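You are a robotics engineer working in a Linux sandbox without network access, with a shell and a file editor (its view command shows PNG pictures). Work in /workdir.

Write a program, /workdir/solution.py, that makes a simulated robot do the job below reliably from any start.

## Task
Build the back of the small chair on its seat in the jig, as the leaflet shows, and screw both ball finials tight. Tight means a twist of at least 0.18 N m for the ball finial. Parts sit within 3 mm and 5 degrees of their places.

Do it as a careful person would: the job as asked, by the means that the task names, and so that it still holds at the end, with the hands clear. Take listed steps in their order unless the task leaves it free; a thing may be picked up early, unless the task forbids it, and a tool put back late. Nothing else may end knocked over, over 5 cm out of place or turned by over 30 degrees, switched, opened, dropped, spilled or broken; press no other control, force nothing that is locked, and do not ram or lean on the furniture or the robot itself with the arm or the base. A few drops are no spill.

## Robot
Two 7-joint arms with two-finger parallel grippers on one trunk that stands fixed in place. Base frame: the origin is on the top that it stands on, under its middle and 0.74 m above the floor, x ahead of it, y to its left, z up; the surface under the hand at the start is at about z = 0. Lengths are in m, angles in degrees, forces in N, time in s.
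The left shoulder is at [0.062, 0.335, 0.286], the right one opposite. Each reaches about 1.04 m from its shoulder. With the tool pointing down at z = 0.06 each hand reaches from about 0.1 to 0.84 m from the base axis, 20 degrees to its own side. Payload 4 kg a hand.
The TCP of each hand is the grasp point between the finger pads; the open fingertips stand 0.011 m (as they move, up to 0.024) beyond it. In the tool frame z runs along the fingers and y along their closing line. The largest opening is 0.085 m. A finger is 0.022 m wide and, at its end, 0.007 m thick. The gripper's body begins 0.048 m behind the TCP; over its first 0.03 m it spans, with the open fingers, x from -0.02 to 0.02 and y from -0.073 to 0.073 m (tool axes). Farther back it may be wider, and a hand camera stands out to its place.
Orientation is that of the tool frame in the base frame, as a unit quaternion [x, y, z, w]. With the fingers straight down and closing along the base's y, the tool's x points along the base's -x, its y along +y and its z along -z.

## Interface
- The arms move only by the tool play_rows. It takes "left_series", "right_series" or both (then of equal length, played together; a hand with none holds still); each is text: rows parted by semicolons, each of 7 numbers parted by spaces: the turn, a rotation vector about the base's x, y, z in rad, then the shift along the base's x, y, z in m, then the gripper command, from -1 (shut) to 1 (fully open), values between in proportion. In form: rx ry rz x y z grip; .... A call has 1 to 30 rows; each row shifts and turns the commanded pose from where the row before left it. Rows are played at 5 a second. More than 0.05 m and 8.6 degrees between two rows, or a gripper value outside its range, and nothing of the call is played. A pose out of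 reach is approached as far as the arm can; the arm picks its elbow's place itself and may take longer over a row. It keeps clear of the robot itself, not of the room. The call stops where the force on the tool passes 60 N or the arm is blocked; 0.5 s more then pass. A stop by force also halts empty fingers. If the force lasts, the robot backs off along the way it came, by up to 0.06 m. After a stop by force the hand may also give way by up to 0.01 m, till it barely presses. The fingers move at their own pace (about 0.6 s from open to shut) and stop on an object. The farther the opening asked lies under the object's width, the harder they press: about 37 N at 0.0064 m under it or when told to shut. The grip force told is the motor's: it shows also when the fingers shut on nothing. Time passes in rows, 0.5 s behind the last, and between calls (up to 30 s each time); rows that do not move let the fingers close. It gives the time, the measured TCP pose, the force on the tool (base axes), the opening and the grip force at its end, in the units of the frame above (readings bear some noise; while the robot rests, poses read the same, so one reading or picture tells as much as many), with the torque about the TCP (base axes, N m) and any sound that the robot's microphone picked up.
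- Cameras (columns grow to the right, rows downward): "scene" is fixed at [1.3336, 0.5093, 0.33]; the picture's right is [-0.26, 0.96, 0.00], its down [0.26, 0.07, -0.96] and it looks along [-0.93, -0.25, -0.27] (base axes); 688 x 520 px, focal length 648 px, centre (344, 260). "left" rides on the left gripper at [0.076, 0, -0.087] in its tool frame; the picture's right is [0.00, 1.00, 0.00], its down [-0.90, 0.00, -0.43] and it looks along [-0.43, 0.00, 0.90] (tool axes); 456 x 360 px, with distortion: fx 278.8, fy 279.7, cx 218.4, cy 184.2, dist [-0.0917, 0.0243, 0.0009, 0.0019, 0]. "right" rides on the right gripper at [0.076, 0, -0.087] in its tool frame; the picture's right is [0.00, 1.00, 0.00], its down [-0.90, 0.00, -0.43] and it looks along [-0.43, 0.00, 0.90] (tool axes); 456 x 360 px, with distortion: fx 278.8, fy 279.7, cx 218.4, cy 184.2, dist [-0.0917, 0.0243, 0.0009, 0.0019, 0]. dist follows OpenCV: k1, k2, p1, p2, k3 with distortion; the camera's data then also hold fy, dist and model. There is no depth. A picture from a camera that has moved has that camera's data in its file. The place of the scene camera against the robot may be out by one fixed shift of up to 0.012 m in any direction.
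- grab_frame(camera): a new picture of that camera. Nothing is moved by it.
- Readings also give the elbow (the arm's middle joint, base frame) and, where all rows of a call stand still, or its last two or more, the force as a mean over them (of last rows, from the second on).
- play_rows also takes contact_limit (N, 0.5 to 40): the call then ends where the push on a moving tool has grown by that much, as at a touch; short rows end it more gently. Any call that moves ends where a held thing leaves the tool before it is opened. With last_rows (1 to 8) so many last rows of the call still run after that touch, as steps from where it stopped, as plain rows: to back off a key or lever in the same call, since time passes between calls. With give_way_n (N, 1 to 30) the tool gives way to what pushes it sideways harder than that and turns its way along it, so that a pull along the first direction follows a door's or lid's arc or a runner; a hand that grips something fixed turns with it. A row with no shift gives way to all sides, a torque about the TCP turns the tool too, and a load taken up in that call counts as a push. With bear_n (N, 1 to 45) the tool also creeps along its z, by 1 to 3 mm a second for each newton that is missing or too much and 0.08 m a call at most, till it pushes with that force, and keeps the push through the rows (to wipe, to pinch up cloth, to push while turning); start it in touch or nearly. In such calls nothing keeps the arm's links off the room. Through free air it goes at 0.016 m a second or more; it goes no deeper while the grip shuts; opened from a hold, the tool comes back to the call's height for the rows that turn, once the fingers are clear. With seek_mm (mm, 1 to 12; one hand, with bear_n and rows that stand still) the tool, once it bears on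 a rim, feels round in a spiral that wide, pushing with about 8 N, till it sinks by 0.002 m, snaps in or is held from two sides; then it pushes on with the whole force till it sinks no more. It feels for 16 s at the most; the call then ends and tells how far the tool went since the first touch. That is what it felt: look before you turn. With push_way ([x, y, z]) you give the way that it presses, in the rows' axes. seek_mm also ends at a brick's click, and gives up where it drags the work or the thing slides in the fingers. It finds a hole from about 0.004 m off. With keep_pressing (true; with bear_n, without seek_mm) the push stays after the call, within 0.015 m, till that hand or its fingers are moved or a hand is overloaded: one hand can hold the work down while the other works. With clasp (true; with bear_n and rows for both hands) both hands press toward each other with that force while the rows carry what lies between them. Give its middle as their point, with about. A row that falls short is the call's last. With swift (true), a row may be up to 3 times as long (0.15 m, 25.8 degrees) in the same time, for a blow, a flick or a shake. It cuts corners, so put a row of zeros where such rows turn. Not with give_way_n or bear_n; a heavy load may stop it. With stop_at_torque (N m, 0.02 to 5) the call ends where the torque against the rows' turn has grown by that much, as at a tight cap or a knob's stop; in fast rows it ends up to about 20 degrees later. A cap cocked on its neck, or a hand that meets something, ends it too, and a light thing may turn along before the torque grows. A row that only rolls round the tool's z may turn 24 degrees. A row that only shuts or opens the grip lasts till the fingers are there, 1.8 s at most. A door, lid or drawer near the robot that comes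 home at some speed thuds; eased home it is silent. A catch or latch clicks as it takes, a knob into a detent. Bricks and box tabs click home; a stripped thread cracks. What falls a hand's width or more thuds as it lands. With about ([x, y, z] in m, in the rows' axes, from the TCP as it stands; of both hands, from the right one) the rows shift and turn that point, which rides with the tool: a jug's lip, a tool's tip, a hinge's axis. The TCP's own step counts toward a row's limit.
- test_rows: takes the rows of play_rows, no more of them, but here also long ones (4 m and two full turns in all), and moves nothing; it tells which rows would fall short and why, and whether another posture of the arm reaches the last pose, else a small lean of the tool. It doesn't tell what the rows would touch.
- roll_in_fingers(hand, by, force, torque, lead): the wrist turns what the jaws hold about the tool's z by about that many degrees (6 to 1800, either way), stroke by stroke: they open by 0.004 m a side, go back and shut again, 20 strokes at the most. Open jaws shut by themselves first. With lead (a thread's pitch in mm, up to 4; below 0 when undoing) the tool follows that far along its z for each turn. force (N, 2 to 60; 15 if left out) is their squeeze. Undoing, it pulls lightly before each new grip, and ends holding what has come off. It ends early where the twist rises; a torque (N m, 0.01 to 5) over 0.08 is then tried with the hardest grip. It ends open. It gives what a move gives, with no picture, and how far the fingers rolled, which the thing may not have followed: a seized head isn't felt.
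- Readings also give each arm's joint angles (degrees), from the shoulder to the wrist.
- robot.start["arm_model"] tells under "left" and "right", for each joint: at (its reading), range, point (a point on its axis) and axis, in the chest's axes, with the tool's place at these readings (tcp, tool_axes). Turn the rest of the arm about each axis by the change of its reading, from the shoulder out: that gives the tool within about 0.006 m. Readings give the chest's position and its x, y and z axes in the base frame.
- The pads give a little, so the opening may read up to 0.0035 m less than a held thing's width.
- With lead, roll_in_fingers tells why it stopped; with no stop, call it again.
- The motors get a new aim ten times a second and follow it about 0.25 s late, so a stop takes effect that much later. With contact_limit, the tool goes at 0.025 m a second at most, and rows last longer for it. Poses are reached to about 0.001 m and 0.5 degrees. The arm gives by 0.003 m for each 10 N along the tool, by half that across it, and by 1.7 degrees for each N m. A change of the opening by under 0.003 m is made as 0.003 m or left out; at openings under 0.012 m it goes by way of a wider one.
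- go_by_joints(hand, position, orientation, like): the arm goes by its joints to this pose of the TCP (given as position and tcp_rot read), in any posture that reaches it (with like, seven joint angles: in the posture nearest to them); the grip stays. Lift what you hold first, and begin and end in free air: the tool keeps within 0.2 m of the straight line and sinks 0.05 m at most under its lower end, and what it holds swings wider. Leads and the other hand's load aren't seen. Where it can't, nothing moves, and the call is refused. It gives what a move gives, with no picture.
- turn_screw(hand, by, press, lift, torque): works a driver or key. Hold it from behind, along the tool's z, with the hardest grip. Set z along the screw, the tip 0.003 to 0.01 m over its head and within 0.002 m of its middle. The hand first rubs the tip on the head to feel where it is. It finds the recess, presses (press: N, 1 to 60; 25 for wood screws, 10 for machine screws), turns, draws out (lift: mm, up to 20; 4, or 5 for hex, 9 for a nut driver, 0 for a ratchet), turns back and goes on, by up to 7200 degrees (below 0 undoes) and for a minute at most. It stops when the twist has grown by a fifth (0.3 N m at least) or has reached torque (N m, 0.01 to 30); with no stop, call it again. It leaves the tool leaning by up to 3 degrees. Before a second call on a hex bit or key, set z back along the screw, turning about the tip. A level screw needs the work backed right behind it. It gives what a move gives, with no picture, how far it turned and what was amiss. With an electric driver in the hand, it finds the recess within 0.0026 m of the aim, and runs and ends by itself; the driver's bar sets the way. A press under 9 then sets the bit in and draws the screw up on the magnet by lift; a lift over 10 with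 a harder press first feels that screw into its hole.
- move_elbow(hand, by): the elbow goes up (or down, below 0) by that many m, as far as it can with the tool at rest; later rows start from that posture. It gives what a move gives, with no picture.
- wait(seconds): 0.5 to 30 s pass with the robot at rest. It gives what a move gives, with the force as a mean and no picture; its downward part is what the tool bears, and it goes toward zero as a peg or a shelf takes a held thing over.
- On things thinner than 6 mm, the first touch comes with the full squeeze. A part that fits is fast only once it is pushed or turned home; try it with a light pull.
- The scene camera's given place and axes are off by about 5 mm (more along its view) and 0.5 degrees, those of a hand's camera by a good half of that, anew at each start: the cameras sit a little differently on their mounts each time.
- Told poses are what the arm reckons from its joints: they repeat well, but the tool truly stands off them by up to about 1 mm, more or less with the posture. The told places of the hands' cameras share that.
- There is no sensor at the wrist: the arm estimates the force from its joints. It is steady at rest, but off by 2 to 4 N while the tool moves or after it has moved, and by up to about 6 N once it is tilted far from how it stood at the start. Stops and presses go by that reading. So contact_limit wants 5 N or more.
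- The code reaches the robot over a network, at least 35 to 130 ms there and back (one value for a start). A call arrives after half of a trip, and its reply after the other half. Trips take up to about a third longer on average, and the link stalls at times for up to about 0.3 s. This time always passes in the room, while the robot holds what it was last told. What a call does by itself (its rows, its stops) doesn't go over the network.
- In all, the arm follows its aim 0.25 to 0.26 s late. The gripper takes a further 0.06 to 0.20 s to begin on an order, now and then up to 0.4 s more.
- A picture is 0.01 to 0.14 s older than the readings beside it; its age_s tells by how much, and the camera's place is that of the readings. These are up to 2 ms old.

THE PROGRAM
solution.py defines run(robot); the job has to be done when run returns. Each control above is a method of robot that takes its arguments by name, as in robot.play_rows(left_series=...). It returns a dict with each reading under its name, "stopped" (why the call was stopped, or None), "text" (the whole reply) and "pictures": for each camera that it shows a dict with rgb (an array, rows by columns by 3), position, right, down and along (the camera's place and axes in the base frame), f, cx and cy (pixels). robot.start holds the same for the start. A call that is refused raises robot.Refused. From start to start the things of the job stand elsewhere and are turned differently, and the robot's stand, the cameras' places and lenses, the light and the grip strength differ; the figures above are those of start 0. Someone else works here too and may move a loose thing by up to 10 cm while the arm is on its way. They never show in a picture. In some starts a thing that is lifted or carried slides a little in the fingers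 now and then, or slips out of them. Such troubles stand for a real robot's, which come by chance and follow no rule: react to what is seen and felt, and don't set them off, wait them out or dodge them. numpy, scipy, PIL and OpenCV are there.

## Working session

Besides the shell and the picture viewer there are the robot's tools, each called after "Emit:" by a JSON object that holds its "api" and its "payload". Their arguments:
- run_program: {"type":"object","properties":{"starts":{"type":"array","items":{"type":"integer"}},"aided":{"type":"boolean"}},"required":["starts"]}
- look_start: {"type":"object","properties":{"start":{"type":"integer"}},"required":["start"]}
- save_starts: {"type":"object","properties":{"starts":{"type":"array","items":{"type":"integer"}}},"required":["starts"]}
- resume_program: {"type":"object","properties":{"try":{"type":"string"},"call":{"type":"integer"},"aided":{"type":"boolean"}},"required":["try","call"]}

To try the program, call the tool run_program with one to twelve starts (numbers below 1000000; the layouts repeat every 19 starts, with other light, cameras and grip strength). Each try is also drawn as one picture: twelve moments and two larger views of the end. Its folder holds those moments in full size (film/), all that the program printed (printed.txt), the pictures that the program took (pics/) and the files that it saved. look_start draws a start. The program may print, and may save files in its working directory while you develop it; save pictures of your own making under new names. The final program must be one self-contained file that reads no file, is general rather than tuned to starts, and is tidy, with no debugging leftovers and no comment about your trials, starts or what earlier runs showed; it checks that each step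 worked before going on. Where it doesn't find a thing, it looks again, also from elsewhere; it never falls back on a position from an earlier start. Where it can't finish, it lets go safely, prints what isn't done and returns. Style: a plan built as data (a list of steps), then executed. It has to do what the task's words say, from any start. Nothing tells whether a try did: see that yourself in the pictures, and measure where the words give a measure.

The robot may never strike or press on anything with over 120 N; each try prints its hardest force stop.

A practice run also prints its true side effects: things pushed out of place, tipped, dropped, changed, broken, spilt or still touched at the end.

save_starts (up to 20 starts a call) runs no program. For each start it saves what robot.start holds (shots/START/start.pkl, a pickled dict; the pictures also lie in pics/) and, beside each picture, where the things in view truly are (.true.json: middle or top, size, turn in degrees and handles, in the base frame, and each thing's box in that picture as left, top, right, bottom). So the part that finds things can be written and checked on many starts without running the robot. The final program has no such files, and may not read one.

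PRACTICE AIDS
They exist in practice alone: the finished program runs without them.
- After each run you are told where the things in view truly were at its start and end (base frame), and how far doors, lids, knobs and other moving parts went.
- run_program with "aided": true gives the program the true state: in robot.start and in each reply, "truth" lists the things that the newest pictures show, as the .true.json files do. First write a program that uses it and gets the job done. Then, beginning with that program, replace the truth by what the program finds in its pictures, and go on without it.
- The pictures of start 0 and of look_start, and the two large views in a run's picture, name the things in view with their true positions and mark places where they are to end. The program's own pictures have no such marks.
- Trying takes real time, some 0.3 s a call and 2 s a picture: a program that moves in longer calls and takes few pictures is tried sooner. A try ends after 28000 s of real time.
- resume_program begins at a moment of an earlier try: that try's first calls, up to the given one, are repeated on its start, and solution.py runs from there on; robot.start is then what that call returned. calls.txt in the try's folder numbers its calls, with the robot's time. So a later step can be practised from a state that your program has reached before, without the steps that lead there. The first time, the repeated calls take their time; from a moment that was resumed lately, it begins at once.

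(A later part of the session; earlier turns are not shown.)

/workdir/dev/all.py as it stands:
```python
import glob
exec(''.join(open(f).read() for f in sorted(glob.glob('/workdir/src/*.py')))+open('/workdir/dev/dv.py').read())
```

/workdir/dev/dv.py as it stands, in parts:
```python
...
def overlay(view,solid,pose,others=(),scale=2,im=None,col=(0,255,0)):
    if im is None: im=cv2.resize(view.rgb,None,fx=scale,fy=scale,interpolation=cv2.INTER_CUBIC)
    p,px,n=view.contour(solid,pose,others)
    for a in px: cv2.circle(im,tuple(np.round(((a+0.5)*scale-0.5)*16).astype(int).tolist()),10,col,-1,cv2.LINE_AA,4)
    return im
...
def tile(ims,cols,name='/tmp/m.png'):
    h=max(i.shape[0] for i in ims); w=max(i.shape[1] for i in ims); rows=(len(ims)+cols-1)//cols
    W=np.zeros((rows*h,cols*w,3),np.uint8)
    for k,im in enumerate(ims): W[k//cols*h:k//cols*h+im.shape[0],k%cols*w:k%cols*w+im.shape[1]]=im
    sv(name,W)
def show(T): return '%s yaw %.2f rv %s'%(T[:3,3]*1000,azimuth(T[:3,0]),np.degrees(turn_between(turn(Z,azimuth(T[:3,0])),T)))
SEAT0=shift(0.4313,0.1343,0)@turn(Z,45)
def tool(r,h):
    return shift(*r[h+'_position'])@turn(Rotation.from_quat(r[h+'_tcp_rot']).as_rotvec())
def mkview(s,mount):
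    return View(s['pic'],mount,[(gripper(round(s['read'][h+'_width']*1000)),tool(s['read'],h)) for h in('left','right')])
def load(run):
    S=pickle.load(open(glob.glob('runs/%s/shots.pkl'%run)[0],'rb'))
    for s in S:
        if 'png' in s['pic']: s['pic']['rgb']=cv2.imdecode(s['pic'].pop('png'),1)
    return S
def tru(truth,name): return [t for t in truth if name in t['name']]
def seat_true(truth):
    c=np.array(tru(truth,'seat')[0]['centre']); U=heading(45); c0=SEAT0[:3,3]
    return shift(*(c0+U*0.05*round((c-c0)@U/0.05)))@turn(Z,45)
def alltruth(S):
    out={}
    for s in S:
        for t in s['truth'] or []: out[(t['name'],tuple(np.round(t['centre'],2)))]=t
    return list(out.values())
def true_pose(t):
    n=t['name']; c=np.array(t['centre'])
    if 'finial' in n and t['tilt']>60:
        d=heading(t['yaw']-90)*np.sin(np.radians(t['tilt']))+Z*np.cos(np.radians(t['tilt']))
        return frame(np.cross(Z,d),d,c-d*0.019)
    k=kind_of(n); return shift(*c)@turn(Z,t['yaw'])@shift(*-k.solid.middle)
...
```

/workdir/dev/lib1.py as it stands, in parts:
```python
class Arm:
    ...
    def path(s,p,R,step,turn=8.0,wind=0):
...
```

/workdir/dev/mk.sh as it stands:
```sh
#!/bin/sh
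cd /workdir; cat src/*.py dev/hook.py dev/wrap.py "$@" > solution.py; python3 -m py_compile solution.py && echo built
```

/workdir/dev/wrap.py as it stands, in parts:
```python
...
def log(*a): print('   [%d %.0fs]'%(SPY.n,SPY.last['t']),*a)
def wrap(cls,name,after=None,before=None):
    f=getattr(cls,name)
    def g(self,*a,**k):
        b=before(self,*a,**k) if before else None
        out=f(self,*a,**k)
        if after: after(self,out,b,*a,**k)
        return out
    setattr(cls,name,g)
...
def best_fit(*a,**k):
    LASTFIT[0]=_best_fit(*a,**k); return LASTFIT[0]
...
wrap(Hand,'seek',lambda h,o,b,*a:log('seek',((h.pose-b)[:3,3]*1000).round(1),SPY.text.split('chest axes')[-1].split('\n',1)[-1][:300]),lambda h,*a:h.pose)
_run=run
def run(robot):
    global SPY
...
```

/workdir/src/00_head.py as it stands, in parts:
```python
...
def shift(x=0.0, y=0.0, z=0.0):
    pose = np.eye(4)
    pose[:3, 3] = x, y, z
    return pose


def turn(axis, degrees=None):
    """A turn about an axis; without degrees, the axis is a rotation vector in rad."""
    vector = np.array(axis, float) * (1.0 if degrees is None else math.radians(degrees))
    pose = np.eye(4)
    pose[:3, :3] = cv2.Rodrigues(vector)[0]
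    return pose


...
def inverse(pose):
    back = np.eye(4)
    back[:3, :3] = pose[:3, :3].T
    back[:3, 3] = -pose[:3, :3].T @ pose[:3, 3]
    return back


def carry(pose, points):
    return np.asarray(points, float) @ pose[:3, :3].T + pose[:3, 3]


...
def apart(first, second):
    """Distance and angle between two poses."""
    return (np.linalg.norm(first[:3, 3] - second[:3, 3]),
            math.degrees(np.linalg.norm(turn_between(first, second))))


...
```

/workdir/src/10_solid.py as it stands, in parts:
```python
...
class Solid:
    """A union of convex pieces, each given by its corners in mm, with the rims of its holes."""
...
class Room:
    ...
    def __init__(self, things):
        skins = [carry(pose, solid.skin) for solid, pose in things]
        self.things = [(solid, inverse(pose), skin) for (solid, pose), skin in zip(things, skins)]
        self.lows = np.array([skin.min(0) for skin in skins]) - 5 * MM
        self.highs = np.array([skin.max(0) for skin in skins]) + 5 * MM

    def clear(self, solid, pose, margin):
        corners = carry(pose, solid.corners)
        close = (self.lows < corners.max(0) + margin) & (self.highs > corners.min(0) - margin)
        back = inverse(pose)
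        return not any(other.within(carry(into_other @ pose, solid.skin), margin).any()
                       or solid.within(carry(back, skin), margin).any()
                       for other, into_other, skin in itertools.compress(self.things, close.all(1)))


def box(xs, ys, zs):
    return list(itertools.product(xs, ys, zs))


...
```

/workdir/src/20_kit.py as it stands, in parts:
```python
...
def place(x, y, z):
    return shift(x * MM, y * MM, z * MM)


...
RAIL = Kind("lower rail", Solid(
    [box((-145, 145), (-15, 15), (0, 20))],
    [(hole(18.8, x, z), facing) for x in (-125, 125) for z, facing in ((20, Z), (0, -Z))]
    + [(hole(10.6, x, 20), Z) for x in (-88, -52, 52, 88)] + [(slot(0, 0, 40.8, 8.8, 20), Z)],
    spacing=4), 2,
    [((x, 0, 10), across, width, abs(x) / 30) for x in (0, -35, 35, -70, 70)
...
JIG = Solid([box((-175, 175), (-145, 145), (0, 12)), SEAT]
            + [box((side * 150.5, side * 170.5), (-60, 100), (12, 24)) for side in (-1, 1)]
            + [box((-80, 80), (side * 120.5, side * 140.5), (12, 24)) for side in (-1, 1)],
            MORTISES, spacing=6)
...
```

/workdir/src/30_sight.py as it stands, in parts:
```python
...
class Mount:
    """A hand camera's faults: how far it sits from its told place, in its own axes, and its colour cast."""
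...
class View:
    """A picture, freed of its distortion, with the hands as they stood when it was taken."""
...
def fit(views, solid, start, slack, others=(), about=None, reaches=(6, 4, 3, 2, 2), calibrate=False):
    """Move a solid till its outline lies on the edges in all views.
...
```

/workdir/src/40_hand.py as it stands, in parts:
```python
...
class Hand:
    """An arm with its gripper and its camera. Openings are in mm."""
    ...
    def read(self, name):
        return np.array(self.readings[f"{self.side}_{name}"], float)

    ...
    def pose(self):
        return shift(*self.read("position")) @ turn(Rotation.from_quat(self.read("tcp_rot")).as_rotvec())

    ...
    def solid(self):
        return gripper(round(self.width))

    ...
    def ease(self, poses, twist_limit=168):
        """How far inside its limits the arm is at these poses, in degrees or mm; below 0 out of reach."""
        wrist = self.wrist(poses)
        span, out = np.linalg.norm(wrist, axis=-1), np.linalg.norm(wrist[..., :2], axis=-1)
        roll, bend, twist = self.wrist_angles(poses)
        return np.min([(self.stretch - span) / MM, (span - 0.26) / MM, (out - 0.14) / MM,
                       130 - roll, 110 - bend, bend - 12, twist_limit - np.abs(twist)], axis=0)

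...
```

View /workdir/runs/021_start0/film.png

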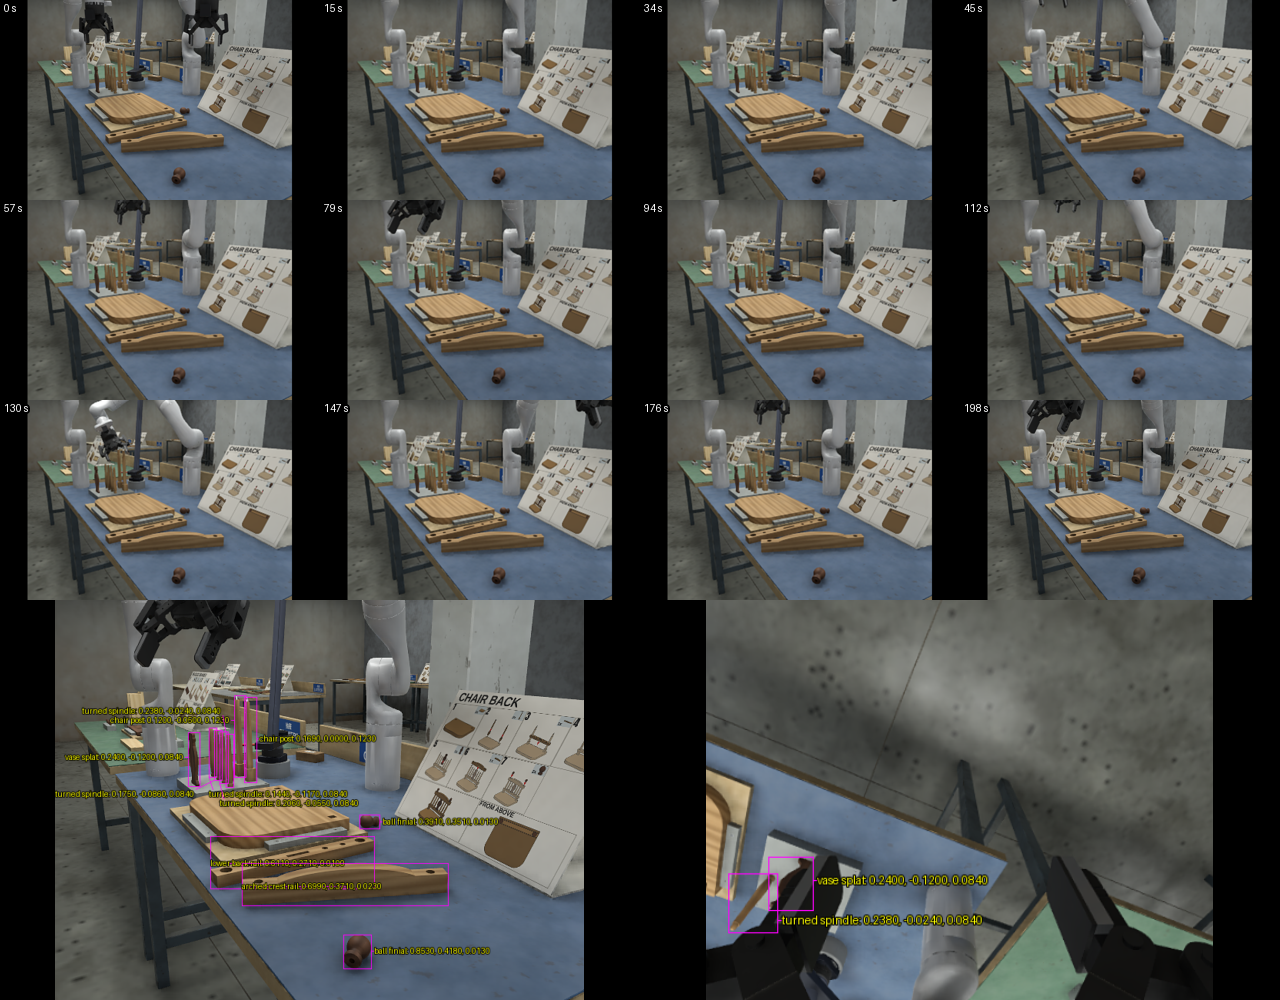

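```bash
cd /workdir && python3 - <<'EOF'
s=open('src/10_solid.py').read()
old=s[s.index("        skins = [carry(pose, solid.skin) for"):s.index("    def clear(self, solid, pose, margin):")]
new='''        self.things = [(solid, inverse(pose), carry(pose, solid.skin)) for solid, pose in things]
        self.lows = np.array([carry(pose, solid.corners).min(0) for solid, pose in things])
        self.highs = np.array([carry(pose, solid.corners).max(0) for solid, pose in things])

'''
s=s.replace(old,new)
open('src/10_solid.py','w').write(s)
s=open('dev/wrap.py').read()
s=s.replace("_run=run\n",'''_follow=Hand.follow
def follow(h,path):
    q0=h.read('joint angles')
    try: _follow(h,path)
    except Setback as e:
        log('follow failed',len(path),'goal',path[-1][:3,3],path[-1][:3,2],'miss',((h.pose-path[-1])[:3,3]*1000).round(1),'%.1f'%apart(h.pose,path[-1])[1],'q',q0.round(),h.read('joint angles').round(),'min ease %.0f'%h.ease(np.array(path),180).min(),SPY.text.split('chest axes')[-1].split('\\n',1)[-1][:300])
        raise
Hand.follow=follow
_run=run
''')
open('dev/wrap.py','w').write(s)
EOF
dev/mk.sh; python3 dev/t3.py "range(19)" | cut -c1-260
```

```text
built
0 -20 lowe(t0 c0.2>t0 c0.4) fini(t23 c0.8>t60 c4.2) finial VIA ('t7 c1.1', 't0 c0.2', 26, array([280., -20.,  10.])) 1s
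1 -20 lowe(t0 c0.2>t0 c0.4) fini(t27 c5.5>t60 c5.3) fini(t23 c1.4>t60 c4.4) 0s
2 -20 lowe(t0 c0.2>t0 c0.4) fini(t27 c5.5>t60 c5.3) fini(t38 c1.8>t45 c2.5) 0s
3 -20 lowe(t0 c1.0>t0 c1.2) fini(t23 c1.1>t60 c4.2) fini(t23 c0.8>t60 c4.2) 1s
4 -20 lowe(t0 c0.2>t0 c0.4) cres(t15 c0.4>t15 c0.3) fini(t27 c5.7>t60 c5.3) fini(t38 c2.1>t45 c2.5) 0s
5 -20 lowe(t0 c2.2>t0 c0.5) fini(t38 c2.3>t45 c2.5) fini(t23 c1.1>t60 c4.3) 1s
6 -20 lowe(t0 c0.2>t0 c0.4) cres(t15 c1.1>t15 c0.3) fini(t38 c2.3>t45 c2.5) fini(t38 c1.8>t45 c2.5) 0s
7 -20 lowe(t0 c1.6>t0 c1.8) fini(t38 c2.3>t45 c2.5) fini(t38 c2.3>t45 c2.5) 1s
8 -20 lowe(t0 c0.2>t0 c0.4) fini(t23 c1.7>t60 c4.2) fini(t23 c1.2>t60 c4.2) 0s
9 -20 lowe(t0 c0.4>t0 c0.5) fini(t38 c2.2>t45 c2.5) fini(t38 c1.9>t45 c2.5) 0s
10 -20 lowe(t0 c0.5>t0 c0.7) fini(t38 c2.4>t45 c2.5) fini(t38 c2.0>t45 c2.5) 0s
11 -20 lowe(t0 c0.2>t0 c0.4) finial VIA ('t7 c0.3', 't0 c0.2', 26, array([280., -20.,  10.])) finial VIA ('t17 c5.9', 't0 c0.8', 26, array([280., -20.,  10.])) 2s
12 -20 lowe(t15 c0.8>t15 c0.8) fini(t38 c3.1>t45 c3.5) fini(t38 c2.3>t45 c2.5) 0s
13 -20 lowe(t0 c0.5>t0 c0.7) finial VIA ('t7 c0.3', 't0 c0.2', 26, array([280., -20.,  10.])) fini(t23 c0.9>t60 c4.2) 1s
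14 -20 lowe(t0 c0.2>t0 c0.4) fini(t38 c4.3>t45 c2.5) fini(t38 c2.5>t45 c2.5) 1s
15 -20 lowe(t0 c1.5>t0 c0.7) finial VIA ('t7 c0.3', 't0 c0.2', 26, array([280., -20.,  10.])) finial VIA ('t7 c0.3', 't0 c0.2', 26, array([280., -20.,  10.])) 1s
16 -20 lowe(t0 c0.2>t0 c0.4) fini(t38 c1.8>t45 c2.5) finial VIA ('t7 c0.3', 't0 c0.2', 26, array([270., -10.,  10.])) 0s
17 -20 lowe(t0 c0.2>t0 c0.4) finial VIA ('t17 c5.3', 't0 c4.3', 38, array([290., -20.,  10.])) finial VIA ('t7 c0.5', 't0 c0.2', 26, array([270., -10.,  10.])) 28s
18 -20 lowe(t0 c0.5>t0 c0.7) fini(t23 c0.8>t60 c4.2) fini(t38 c2.6>t45 c2.5) 0s
```

Emit:
{"api": "run_program", "payload": {"starts": [0], "aided": true}}

```text
start 0: the program ran to its end; ended at 466 s after 276 calls; force stops 0; side effects: none; picture: runs/022_start0/film.png
truly, at the start (base frame, m): chair post middle [0.12, -0.049, 0.123], turned 45.0 degrees; chair post middle [0.17, 0.0, 0.123], turned 45.0 degrees; lower back rail middle [0.611, 0.271, 0.01], turned -44.0 degrees; turned spindle middle [0.144, -0.117, 0.084], turned 45.0 degrees; turned spindle middle [0.175, -0.086, 0.084], turned 45.0 degrees; turned spindle middle [0.206, -0.055, 0.084], turned 45.0 degrees; turned spindle middle [0.238, -0.024, 0.084], turned 45.0 degrees; vase splat middle [0.24, -0.12, 0.084], turned 45.0 degrees; arched crest rail middle [0.699, 0.371, 0.023], turned -67.0 degrees; ball finial middle [0.853, 0.418, 0.013], turned -98.0 degrees; ball finial middle [0.391, 0.351, 0.013], turned 32.0 degrees; leaflet middle [0.41, 0.599, 0.133], turned 39.0 degrees; small chair seat middle [0.431, 0.134, 0.025], turned 45.0 degrees
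truly, at the end (base frame, m): chair post middle [0.452, 0.29, 0.136], turned -45.0 degrees; chair post middle [0.276, 0.113, 0.136], turned 135.0 degrees; lower back rail middle [0.364, 0.201, 0.081], turned 45.0 degrees; turned spindle middle [0.706, 0.306, 0.008], turned -153.0 degrees; turned spindle middle [0.175, -0.086, 0.084], turned 45.0 degrees; turned spindle middle [0.206, -0.055, 0.084], turned 45.0 degrees; turned spindle middle [0.238, -0.024, 0.084], turned 45.0 degrees; vase splat middle [0.24, -0.12, 0.084], turned 45.0 degrees; arched crest rail middle [0.699, 0.372, 0.023], turned -67.0 degrees; ball finial middle [0.853, 0.418, 0.013], turned -98.0 degrees; ball finial middle [0.391, 0.351, 0.013], turned 32.0 degrees; small chair seat middle [0.431, 0.134, 0.025], turned 45.0 degrees; leaflet middle [0.41, 0.599, 0.133], turned 39.0 degrees
post
   [122 198s] confirm lower rail True q0.64 n798 err[-0.5 -0.8 -0.6] tilt0/1
   [126] go_by_joints None 
   [133 219s] picked lower rail tilt 1 cost 0.2 open 52 width 30.0
   [141 240s] watch q0.77 n256 moved [ 1.8  1.8 -1. ] 1.0 err[ 2.4  1.1 -0.7] tilt1/1 F [ 0.6 -0.5  0.6]
   [148 257s] felt, short by [0.4 1.2 7.8] F [1.1 2.1 2.6]
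   [150 257s] watch q0.72 n296 moved [-0.1 -0.1  0.4] 0.3 err[ 1.9  1.4 -0.6] tilt0/0 F [1.1 2.1 2.6]
   [155 261s] inspect True q0.71 n360 off [0.3 0.7 0.3] err[-0.3  0.5  0. ] tilt0/0
done: lower rail
   [164 275s] picked spindle tilt 0 cost 0.0 open 34 width 11.6
   [166] STOP stopped in row 22 (left hand): the held thing left the tool; the commanded pose is now the measured one
   [166 280s] follow failed 26 goal [0.43 0.26 0.25] [ 0.  0. -1.] miss [ -1.2 -19.6  67.8] 2.6 q [ 62.  30. -25.  96.  15.  57.  -2.] [ -8.  11. -25.  93.   4.  77. 130.] min ease 29 heard: thud
stopped in row 22 (left hand): the held thing left the tool; the commanded pose is now the measured one
first spindle: the spindle slipped out of the fingers
   [183 307s] search spindle [('0.84', 400)]
   [192 321s] confirm spindle True q0.82 n437 err[ 0.6 -0.3  2.2] tilt92/92
first spindle: the fingers did not close on the spindle as they should
   [206] go_by_joints None 
   [217 365s] confirm spindle True q0.88 n433 err[ 1.5 -0.2  0.5] tilt92/91
first spindle: there is no way to grasp the spindle
   [227 384s] confirm spindle True q0.88 n406 err[ 1.6 -0.4  2. ] tilt92/92
   [238 404s] picked spindle tilt 15 cost 7.2 open 21 width 11.2
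   [240] STOP stopped in row 4 (left hand): the held thing left the tool; the commanded pose is now the measured one
   [240 405s] follow failed 64 goal [0.43 0.08 0.1 ] [-0. -0. -1.] miss [230.4 248.8  38.1] 98.5 q [  20.   50.   27.   87.  -21.   35. -116.] [  21.   42.   30.   83.  -16.   47. -118.] min ease 26 heard: thud
stopped in row 4 (left hand): the held thing left the tool; the commanded pose is now the measured one
first spindle: the spindle slipped out of the fingers
   [256 433s] search spindle [('0.84', 592)]
   [266 449s] confirm spindle True q0.79 n425 err[ 0.5 -0.5  1.1] tilt92/92
first spindle: there is no way to grasp the spindle
   [276 466s] confirm spindle True q0.77 n412 err[ 0.8 -1.1  1.1] tilt92/91
first spindle: there is no way to grasp the spindle
not done: first spindle, second spindle, third spindle, fourth spindle, splat, crest rail, first finial, second finial
   [276 466s] end; cpu 45
```

```bash
cd /workdir && head -32 runs/022_start0/printed.txt | cut -c1-250; sed -n 160,168p runs/022_start0/calls.txt | tr '\n' ';'
```

```text
   [6] go_by_joints None 
   [48 68s] search lower rail [('0.87', 1633), ('0.60', 847)]
   [48 68s] search crest rail [('0.90', 1042)]
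   [48 68s] search finial [('0.86', 603), ('0.82', 279)]
   [48 68s] search finial [('0.82', 279)]
done: find the jig and the parts
   [63] go_by_joints None 
   [72 130s] picked post tilt 0 cost 0.0 open 38 width 16.4
   [77 138s] watch q0.68 n321 moved [0.3 0.3 1.1] 0.5 err[ 0.2 -0.9  0.8] tilt0/1 F [ 1.3 -0.3  2.1]
   [80 143s] felt, short by [ 0.4 -0.8  9.1] F [0.2 0.2 1.4]
   [82 143s] watch q0.74 n299 moved [ 0.6  0.6 -0.9] 0.2 err[ 0.  -0.8 -0.1] tilt1/0 F [0.2 0.2 1.4]
   [87 147s] inspect True q0.74 n362 off [0.5 0.4 0.1] err[ 0.6  0.1 -0.1] tilt0/0
done: first post
   [97 163s] picked post tilt 0 cost 0.0 open 38 width 16.4
   [101 167s] watch q0.76 n298 moved [-0.7 -0.8  0.8] 0.5 err[0.2 0.5 0.4] tilt0/1 F [ 0.3 -0.6  2.8]
   [103 172s] felt, short by [0.3 0.5 8.8] F [-0.7  0.3  0.1]
   [105 172s] watch q0.64 n274 moved [0.3 0.3 1.1] 0.5 err[ 0.5 -0.5  1.2] tilt0/0 F [-0.7  0.3  0.1]
   [110 177s] inspect True q0.83 n339 off [ 0.7 -0.2  0.3] err[-0.7  0.4 -0.7] tilt0/0
done: second post
   [122 198s] confirm lower rail True q0.64 n798 err[-0.5 -0.8 -0.6] tilt0/1
   [126] go_by_joints None 
   [133 219s] picked lower rail tilt 1 cost 0.2 open 52 width 30.0
   [141 240s] watch q0.77 n256 moved [ 1.8  1.8 -1. ] 1.0 err[ 2.4  1.1 -0.7] tilt1/1 F [ 0.6 -0.5  0.6]
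   [148 257s] felt, short by [0.4 1.2 7.8] F [1.1 2.1 2.6]
   [150 257s] watch q0.72 n296 moved [-0.1 -0.1  0.4] 0.3 err[ 1.9  1.4 -0.6] tilt0/0 F [1.1 2.1 2.6]
   [155 261s] inspect True q0.71 n360 off [0.3 0.7 0.3] err[-0.3  0.5  0. ] tilt0/0
done: lower rail
   [164 275s] picked spindle tilt 0 cost 0.0 open 34 width 11.6
   [166] STOP stopped in row 22 (left hand): the held thing left the tool; the commanded pose is now the measured one
   [166 280s] follow failed 26 goal [0.43 0.26 0.25] [ 0.  0. -1.] miss [ -1.2 -19.6  67.8] 2.6 q [ 62.  30. -25.  96.  15.  57.  -2.] [ -8.  11. -25.  93.   4.  77. 130.] min ease 29 heard: thud
stopped in row 22 (left hand): the held thing left the tool; the commanded pose is now the measured one
first spindle: the spindle slipped out of the fingers
160 268.6 s play_rows;161 269.4 s play_rows;162 272.0 s play_rows;163 273.2 s play_rows;164 274.6 s play_rows;165 274.8 s test_rows;166 279.7 s play_rows;167 280.9 s play_rows;168 282.3 s play_rows;
```

View /workdir/runs/022_start0/film.png

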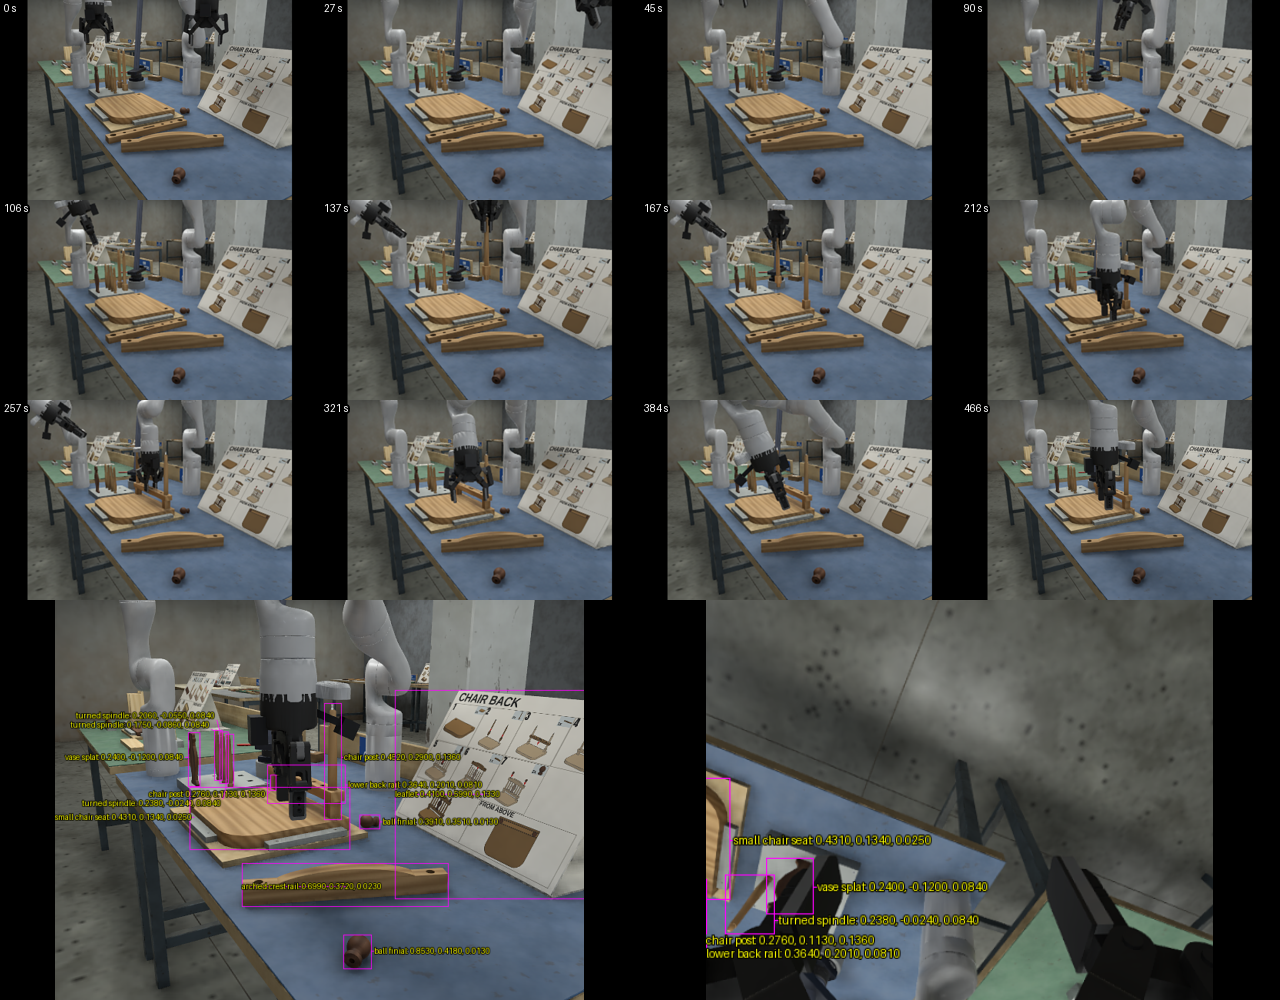

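```bash
cd /workdir && ls runs/022_start0/pics | grep png | tr '\n' ' ' ; cat > dev/pm.py <<'EOF'
import sys,cv2,glob,numpy as np
run=sys.argv[1]; idx=sys.argv[2].split(); cols=int(sys.argv[3]) if len(sys.argv)>3 else 3; sc=float(sys.argv[4]) if len(sys.argv)>4 else 1
ims=[]
for i in idx:
    f=glob.glob('runs/%s/pics/%03d_*.png'%(run,int(i)))
    for g in f:
        im=cv2.resize(cv2.imread(g),(int(456*sc),int(360*sc)),interpolation=cv2.INTER_CUBIC if sc>1 else cv2.INTER_AREA); cv2.putText(im,g.split('/')[-1][:-4],(3,14),0,0.5,(0,255,255),1); ims.append(im)
while len(ims)%cols: ims.append(ims[0]*0)
cv2.imwrite('/tmp/m.png',np.vstack([np.hstack(ims[i:i+cols]) for i in range(0,len(ims),cols)]))
EOF
python3 dev/pm.py 022_start0 "140 141 149 150 195 196 197 198 217 233 234 276" 3
```

```text
000_left.png 000_right.png 000_scene.png 012_left.png 015_left.png 019_left.png 023_left.png 026_left.png 030_left.png 033_left.png 037_left.png 040_left.png 044_left.png 048_left.png 051_left.png 055_left.png 058_left.png 066_right.png 070_right.png 073_right.png 082_left.png 094_left.png 095_right.png 099_left.png 100_right.png 105_right.png 106_left.png 111_left.png 121_left.png 122_right.png 125_left.png 126_right.png 131_right.png 132_left.png 137_left.png 141_left.png 145_left.png 154_left.png 167_left.png 168_right.png 177_left.png 178_right.png 182_right.png 183_left.png 187_left.png 203_left.png 207_left.png 211_left.png 214_left.png 217_left.png 220_left.png 224_left.png 228_left.png 242_left.png 246_left.png 251_left.png 254_left.png 258_left.png 262_left.png 266_left.png 281_left.png 284_left.png 288_left.png 293_left.png 296_left.png 300_left.png 303_left.png 307_left.png 311_left.png 314_left.png 
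```

View /tmp/m.png

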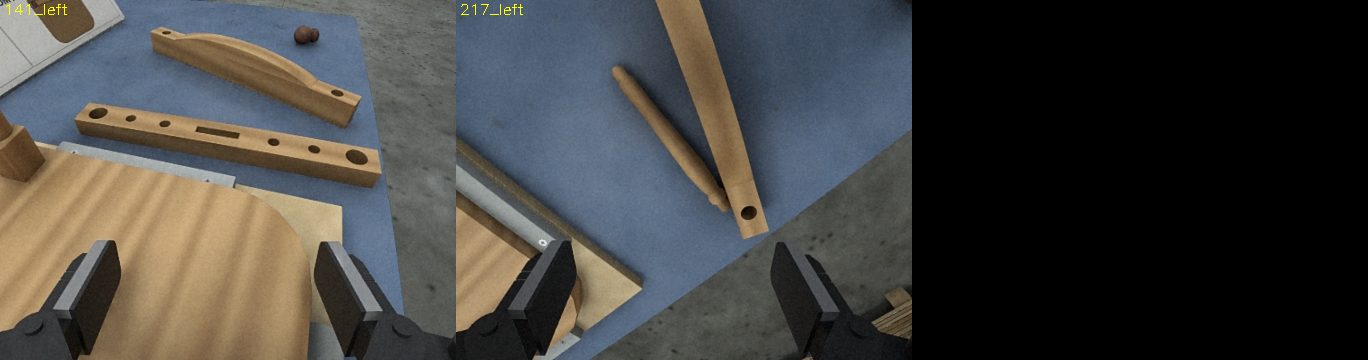

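```bash
cd /workdir && cat > dev/pm.py <<'EOF'
# usage: pm.py RUN "tags or a-b" cols scale
import sys,cv2,glob,pickle,numpy as np
run=sys.argv[1]; cols=int(sys.argv[3]) if len(sys.argv)>3 else 3; sc=float(sys.argv[4]) if len(sys.argv)>4 else 1
want=[]
for w in sys.argv[2].split():
    a=[int(x) for x in w.split('-')]; want+=range(a[0],a[-1]+1)
ims=[]
for s in pickle.load(open(glob.glob('runs/%s/shots.pkl'%run)[0],'rb')):
    if int(s['tag']) in want:
        im=cv2.imdecode(s['pic']['png'],1)[...,::-1]; im=cv2.resize((255*(im/255.)**0.8).astype(np.uint8),(int(456*sc),int(360*sc)),interpolation=cv2.INTER_CUBIC if sc>1 else cv2.INTER_AREA); cv2.putText(im,s['tag']+s['cam'][0],(3,14),0,0.5,(0,255,255),1); ims.append(im)
while len(ims)%cols: ims.append(ims[0]*0)
cv2.imwrite('/tmp/m.png',np.vstack([np.hstack(ims[i:i+cols]) for i in range(0,len(ims),cols)]))
EOF
python3 dev/pm.py 022_start0 "140 141 149 150 193-205 228-238" 3
```

```text
(no output)
```

View /tmp/m.png

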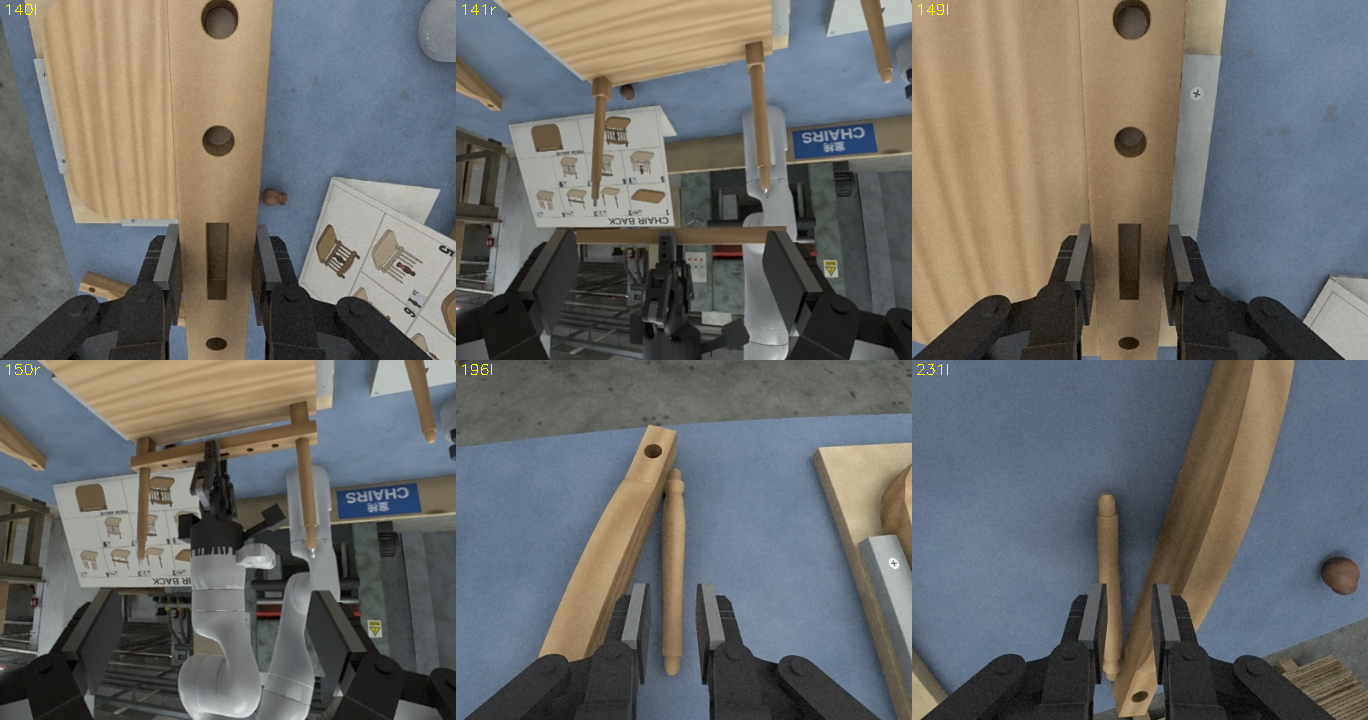

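```bash
cd /workdir && cat > /tmp/t5.py <<'EOF'
exec(open('dev/all.py').read())
S=load('022_start0'); M={'left':Mount(),'right':Mount()}
V={int(s['tag']):mkview(s,M[s['cam']]) for s in S}; T={int(s['tag']):s for s in S}
L=[V[t] for t in V if t<=48 and T[t]['cam']=='left']; R=[V[t] for t in V if 48<t<63 and T[t]['cam']=='right']
print(len(L),len(R))
j=fit(L,JIG,SEAT0,(5,5,0,0,0,1),calibrate=True,reaches=(9,6,4,3,2,2,2)); print(show(j.pose),j.quality,M['left'].error*1000)
j2=fit(R,JIG,j.pose,[0]*6,calibrate=True,reaches=(9,6,4,3,2,2,2)); print(j2.quality,M['right'].error*1000)
for a,b in((140,141),(149,150)):
    t=tru(T[a]['truth'],'lower')[0]; P=true_pose(t); tl=tool(T[a]['read'],'left'); print(t['centre'],t['yaw'],'tool',show(tl)); print(' true in tool',carry(inverse(tl),t['centre'])*1000)
    P=tl@place(0,0,17)@turn(X,180)@place(0,0,-10)
    for vs in([V[a]],[V[b]],[V[a],V[b]]):
        f=fit(vs,RAIL.solid,P,(4,0,4,0,3,0),[(JIG,j.pose)],tl@place(0,0,12),(6,4,3,2,2)); print('  ',carry(inverse(tl)@f.pose,RAIL.solid.middle)*1000,'rot %.2f'%apart(f.pose,P)[1],f.quality,f.count)
ims=[overlay(V[k],RAIL.solid,f.pose) for k in(149,150)]; tile(ims,2)
EOF
python3 /tmp/t5.py
```

```text
14 3
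[431.19 134.23   0.  ] yaw 45.09 rv [-0.  0. -0.] 0.8161544832650077 [-0.35 -2.26  4.95  7.1   4.57 -5.71]
0.7593238558352216 [ 1.55  0.19 -2.9  -3.99  4.43 -0.82]
[0.363, 0.202, 0.297] 44.0 tool [363.5 201.3 314.7] yaw -135.33 rv [127.99 126.51   0.17]
 true in tool [-0.1   0.86 17.7 ]
   [-2.22  0.   17.91] rot 0.99 0.737529569970737 128
   [ 0.32 -0.   18.84] rot 0.78 0.7961816005124097 128
   [-2.54  0.   18.4 ] rot 0.95 0.7647339724943695 256
[0.363, 0.201, 0.081] 45.0 tool [363.  200.5  98.4] yaw -134.82 rv [-126.84 -127.63   -1.2 ]
 true in tool [-0.12  0.34 17.4 ]
   [-2.5  -0.   18.11] rot 1.28 0.8381957590101152 129
   [-0.11  0.   16.71] rot 1.12 0.7396566022709785 182
   [-0.45 -0.   17.01] rot 1.04 0.7250906427999809 312
```

View /tmp/m.png

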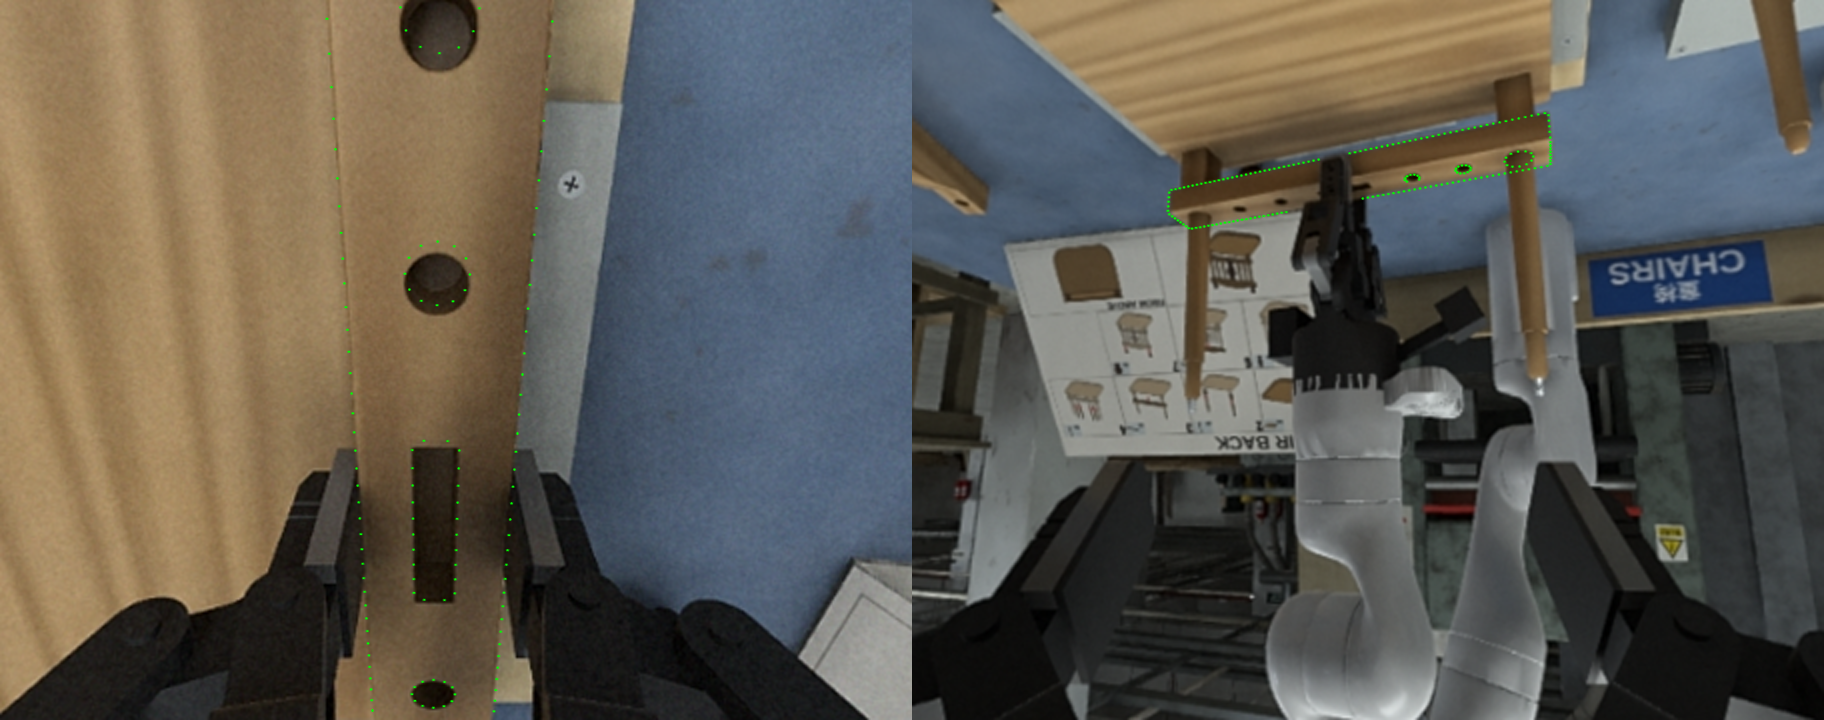

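```bash
cd /workdir && cat > /tmp/t6.py <<'EOF'
exec(open('dev/all.py').read())
PADS=Solid([box((-11,11),(s*42.6,s*49.6),(-26,11)) for s in(-1,1)],spacing=1.5)
ims=[]
for run in ['022_start0','019_start4','019_start6','019_start9','019_start12','019_start17','019_start18']:
    S=[s for s in load(run) if s['cam']=='left'][:14]; m=Mount(); V=[mkview(s,m) for s in S]
    J=seat_true(alltruth(S)); j=fit(V,JIG,J,(0.1,0.1,0,0,0,0.01),calibrate=True,reaches=(9,6,4,3,2,2,2)); print(run,len(V),j.quality,m.error*1000)
    v=V[3]; tl=v.hands[0][1]; v.hands=[]
    v.rgb=(255*(v.rgb/255.)**0.6).astype(np.uint8)
    im=overlay(v,PADS,tl,scale=4); ims+= [np.hstack([im[215*4:345*4,45*4:135*4],im[215*4:345*4,305*4:395*4]])]
tile(ims[:4],2)
EOF
python3 /tmp/t6.py
```

```text
022_start0 14 0.8133735349853187 [ 0.02 -2.2   4.97  7.17  3.84 -5.3 ]
019_start4 7 0.8029157365851908 [ 0.15  1.61  4.79 -3.36  1.58 -0.91]
019_start6 7 0.7135332793353187 [-0.73 -0.16  3.04 -5.66  3.15  1.58]
019_start9 7 0.7564127052121883 [ 1.03  1.82  2.89  2.31 -0.49 -5.31]
019_start12 7 0.7366471571026727 [ 2.15  2.05 -0.51 -4.3   6.43  4.5 ]
019_start17 7 0.7926453207161454 [-0.64  2.76  0.04 -1.4  -1.18  1.19]
019_start18 7 0.8285309552684138 [-1.41  1.66  0.88 -6.39  0.21  6.04]
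```

View /tmp/m.png

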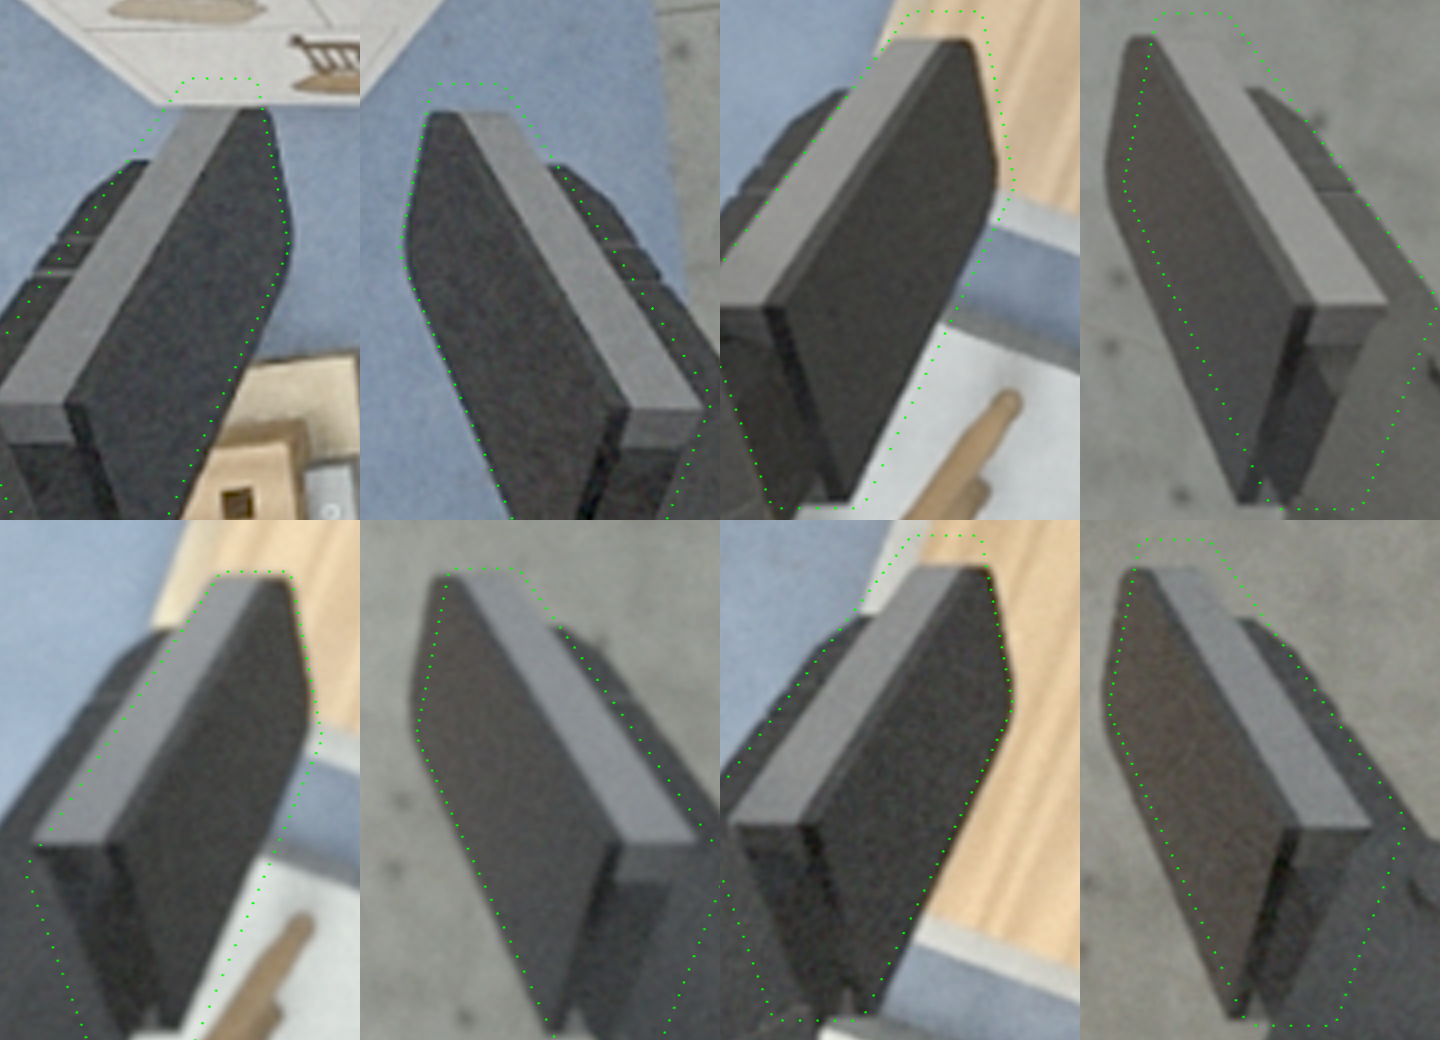

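```bash
cd /workdir && cat > /tmp/t7.py <<'EOF'
exec(open('dev/all.py').read())
import copy
VS=[]
for i in range(19):
    st=pickle.load(open(f'shots/{i}/start.pkl','rb'))
    for h in('left','right'):
        v=View(st['pictures'][h],Mount(),[]); v.told=inverse(tool(st,h))@v.told; VS.append(v)
        if i<4: print(h,st[h+'_width'],v.told[:3,3]*1000,v.told[:3,2],v.lens[0,0].round(),v.lens[:2,2].round())
def pads(half=42.6,rub=1.3,th=7.6,tip=11,ln=37.5,w=11):
    return Solid([box((-w,w),(s*half,s*(half+th)),(tip-ln,tip)) for s in(-1,1)],
      [(np.array([(w,s*(half+y),z) for y,z in((rub,tip),(th,tip),(th,tip-ln),(rub,tip-ln))]),X) for s in(-1,1)],spacing=2)
P=pads(); t0=time.time()
grid=[place(*p) for p in box(*[(-2.5,2.5)]*3)]+[shift()]
F=[best_fit([v],P,grid,(3,3,3,0,0,0),(),reaches=(6,4,3,2,2)) for v in VS]; print(time.time()-t0)
D=np.array([f.pose[:3,3]*1000 for f in F]); print(D.mean(0),D.std(0),np.abs(D).max(0)); print(np.array([f.quality for f in F]))
par=dict(half=42.6,rub=1.3,th=7.6,ln=37.5,w=11)
def sc(par): 
    P=pads(**par); G=[fit([v],P,f.pose,(3,3,3,0.3,0.3,0.3),reaches=(3,2,2)) for v,f in zip(VS,F)]; return np.mean([g.quality for g in G]),np.mean([g.pose[:3,3]*1000 for g in G],0)
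best=sc(par); print(best)
for step in(0.5,0.25):
  for k in('rub','th','ln','w'):
    for sg in(1,-1):
        while True:
            p=dict(par); p[k]+=sg*step; s=sc(p)
            if s[0]>best[0]+1e-4: best,par=s,p
            else: break
print(par,best)
P=pads(**par); ims=[]
for v,f in list(zip(VS,F))[:4]:
    g=fit([v],P,f.pose,(3,3,3,0,0,0),reaches=(3,2,2)); v.rgb=(255*(v.rgb/255.)**0.6).astype(np.uint8)
    im=overlay(v,P,g.pose,scale=4); ims+= [np.hstack([im[225*4:355*4,45*4:135*4],im[225*4:355*4,305*4:395*4]])]
tile(ims,2)
EOF
python3 /tmp/t7.py
```

```text
left 0.0852 [ 76.    0.9 -86.6] [-0.43 -0.    0.9 ] 279.0 [218. 184.]
right 0.0852 [ 75.5    0.05 -86.  ] [-0.43 -0.    0.9 ] 279.0 [218. 184.]
left 0.0851 [ 75.6    0.73 -86.5 ] [-0.43  0.    0.9 ] 279.0 [218. 184.]
right 0.0851 [ 74.83  -0.1  -85.95] [-0.43  0.    0.9 ] 279.0 [218. 184.]
left 0.0851 [ 75.3  -1.2 -86.6] [-0.43 -0.    0.9 ] 279.0 [218. 184.]
right 0.0851 [ 76.9  -1.7 -85.9] [-0.43 -0.    0.9 ] 279.0 [218. 184.]
left 0.0852 [ 76.33  -1.2  -86.65] [-0.43  0.    0.9 ] 279.0 [218. 184.]
right 0.0852 [ 77.3  -0.9 -86. ] [-0.43  0.    0.9 ] 279.0 [218. 184.]
2.6379079818725586
[-1.51  0.36  1.09] [2.42 2.43 2.58] [5.49 4.43 4.41]
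[0.5  0.52 0.57 0.51 0.44 0.6  0.55 0.44 0.61 0.48 0.58 0.46 0.6  0.57 0.5  0.54 0.56 0.55 0.48 0.56 0.46 0.48 0.61 0.48 0.51 0.58 0.59 0.52 0.57 0.51 0.57 0.59 0.44 0.6  0.49 0.58 0.53 0.52]
(np.float64(0.538287650091891), array([-1.51,  0.36,  1.06]))
{'half': 42.6, 'rub': 1.8, 'th': 7.35, 'ln': 37.0, 'w': 10.5} (np.float64(0.6020401141951361), array([-0.94,  0.28,  0.8 ]))
```

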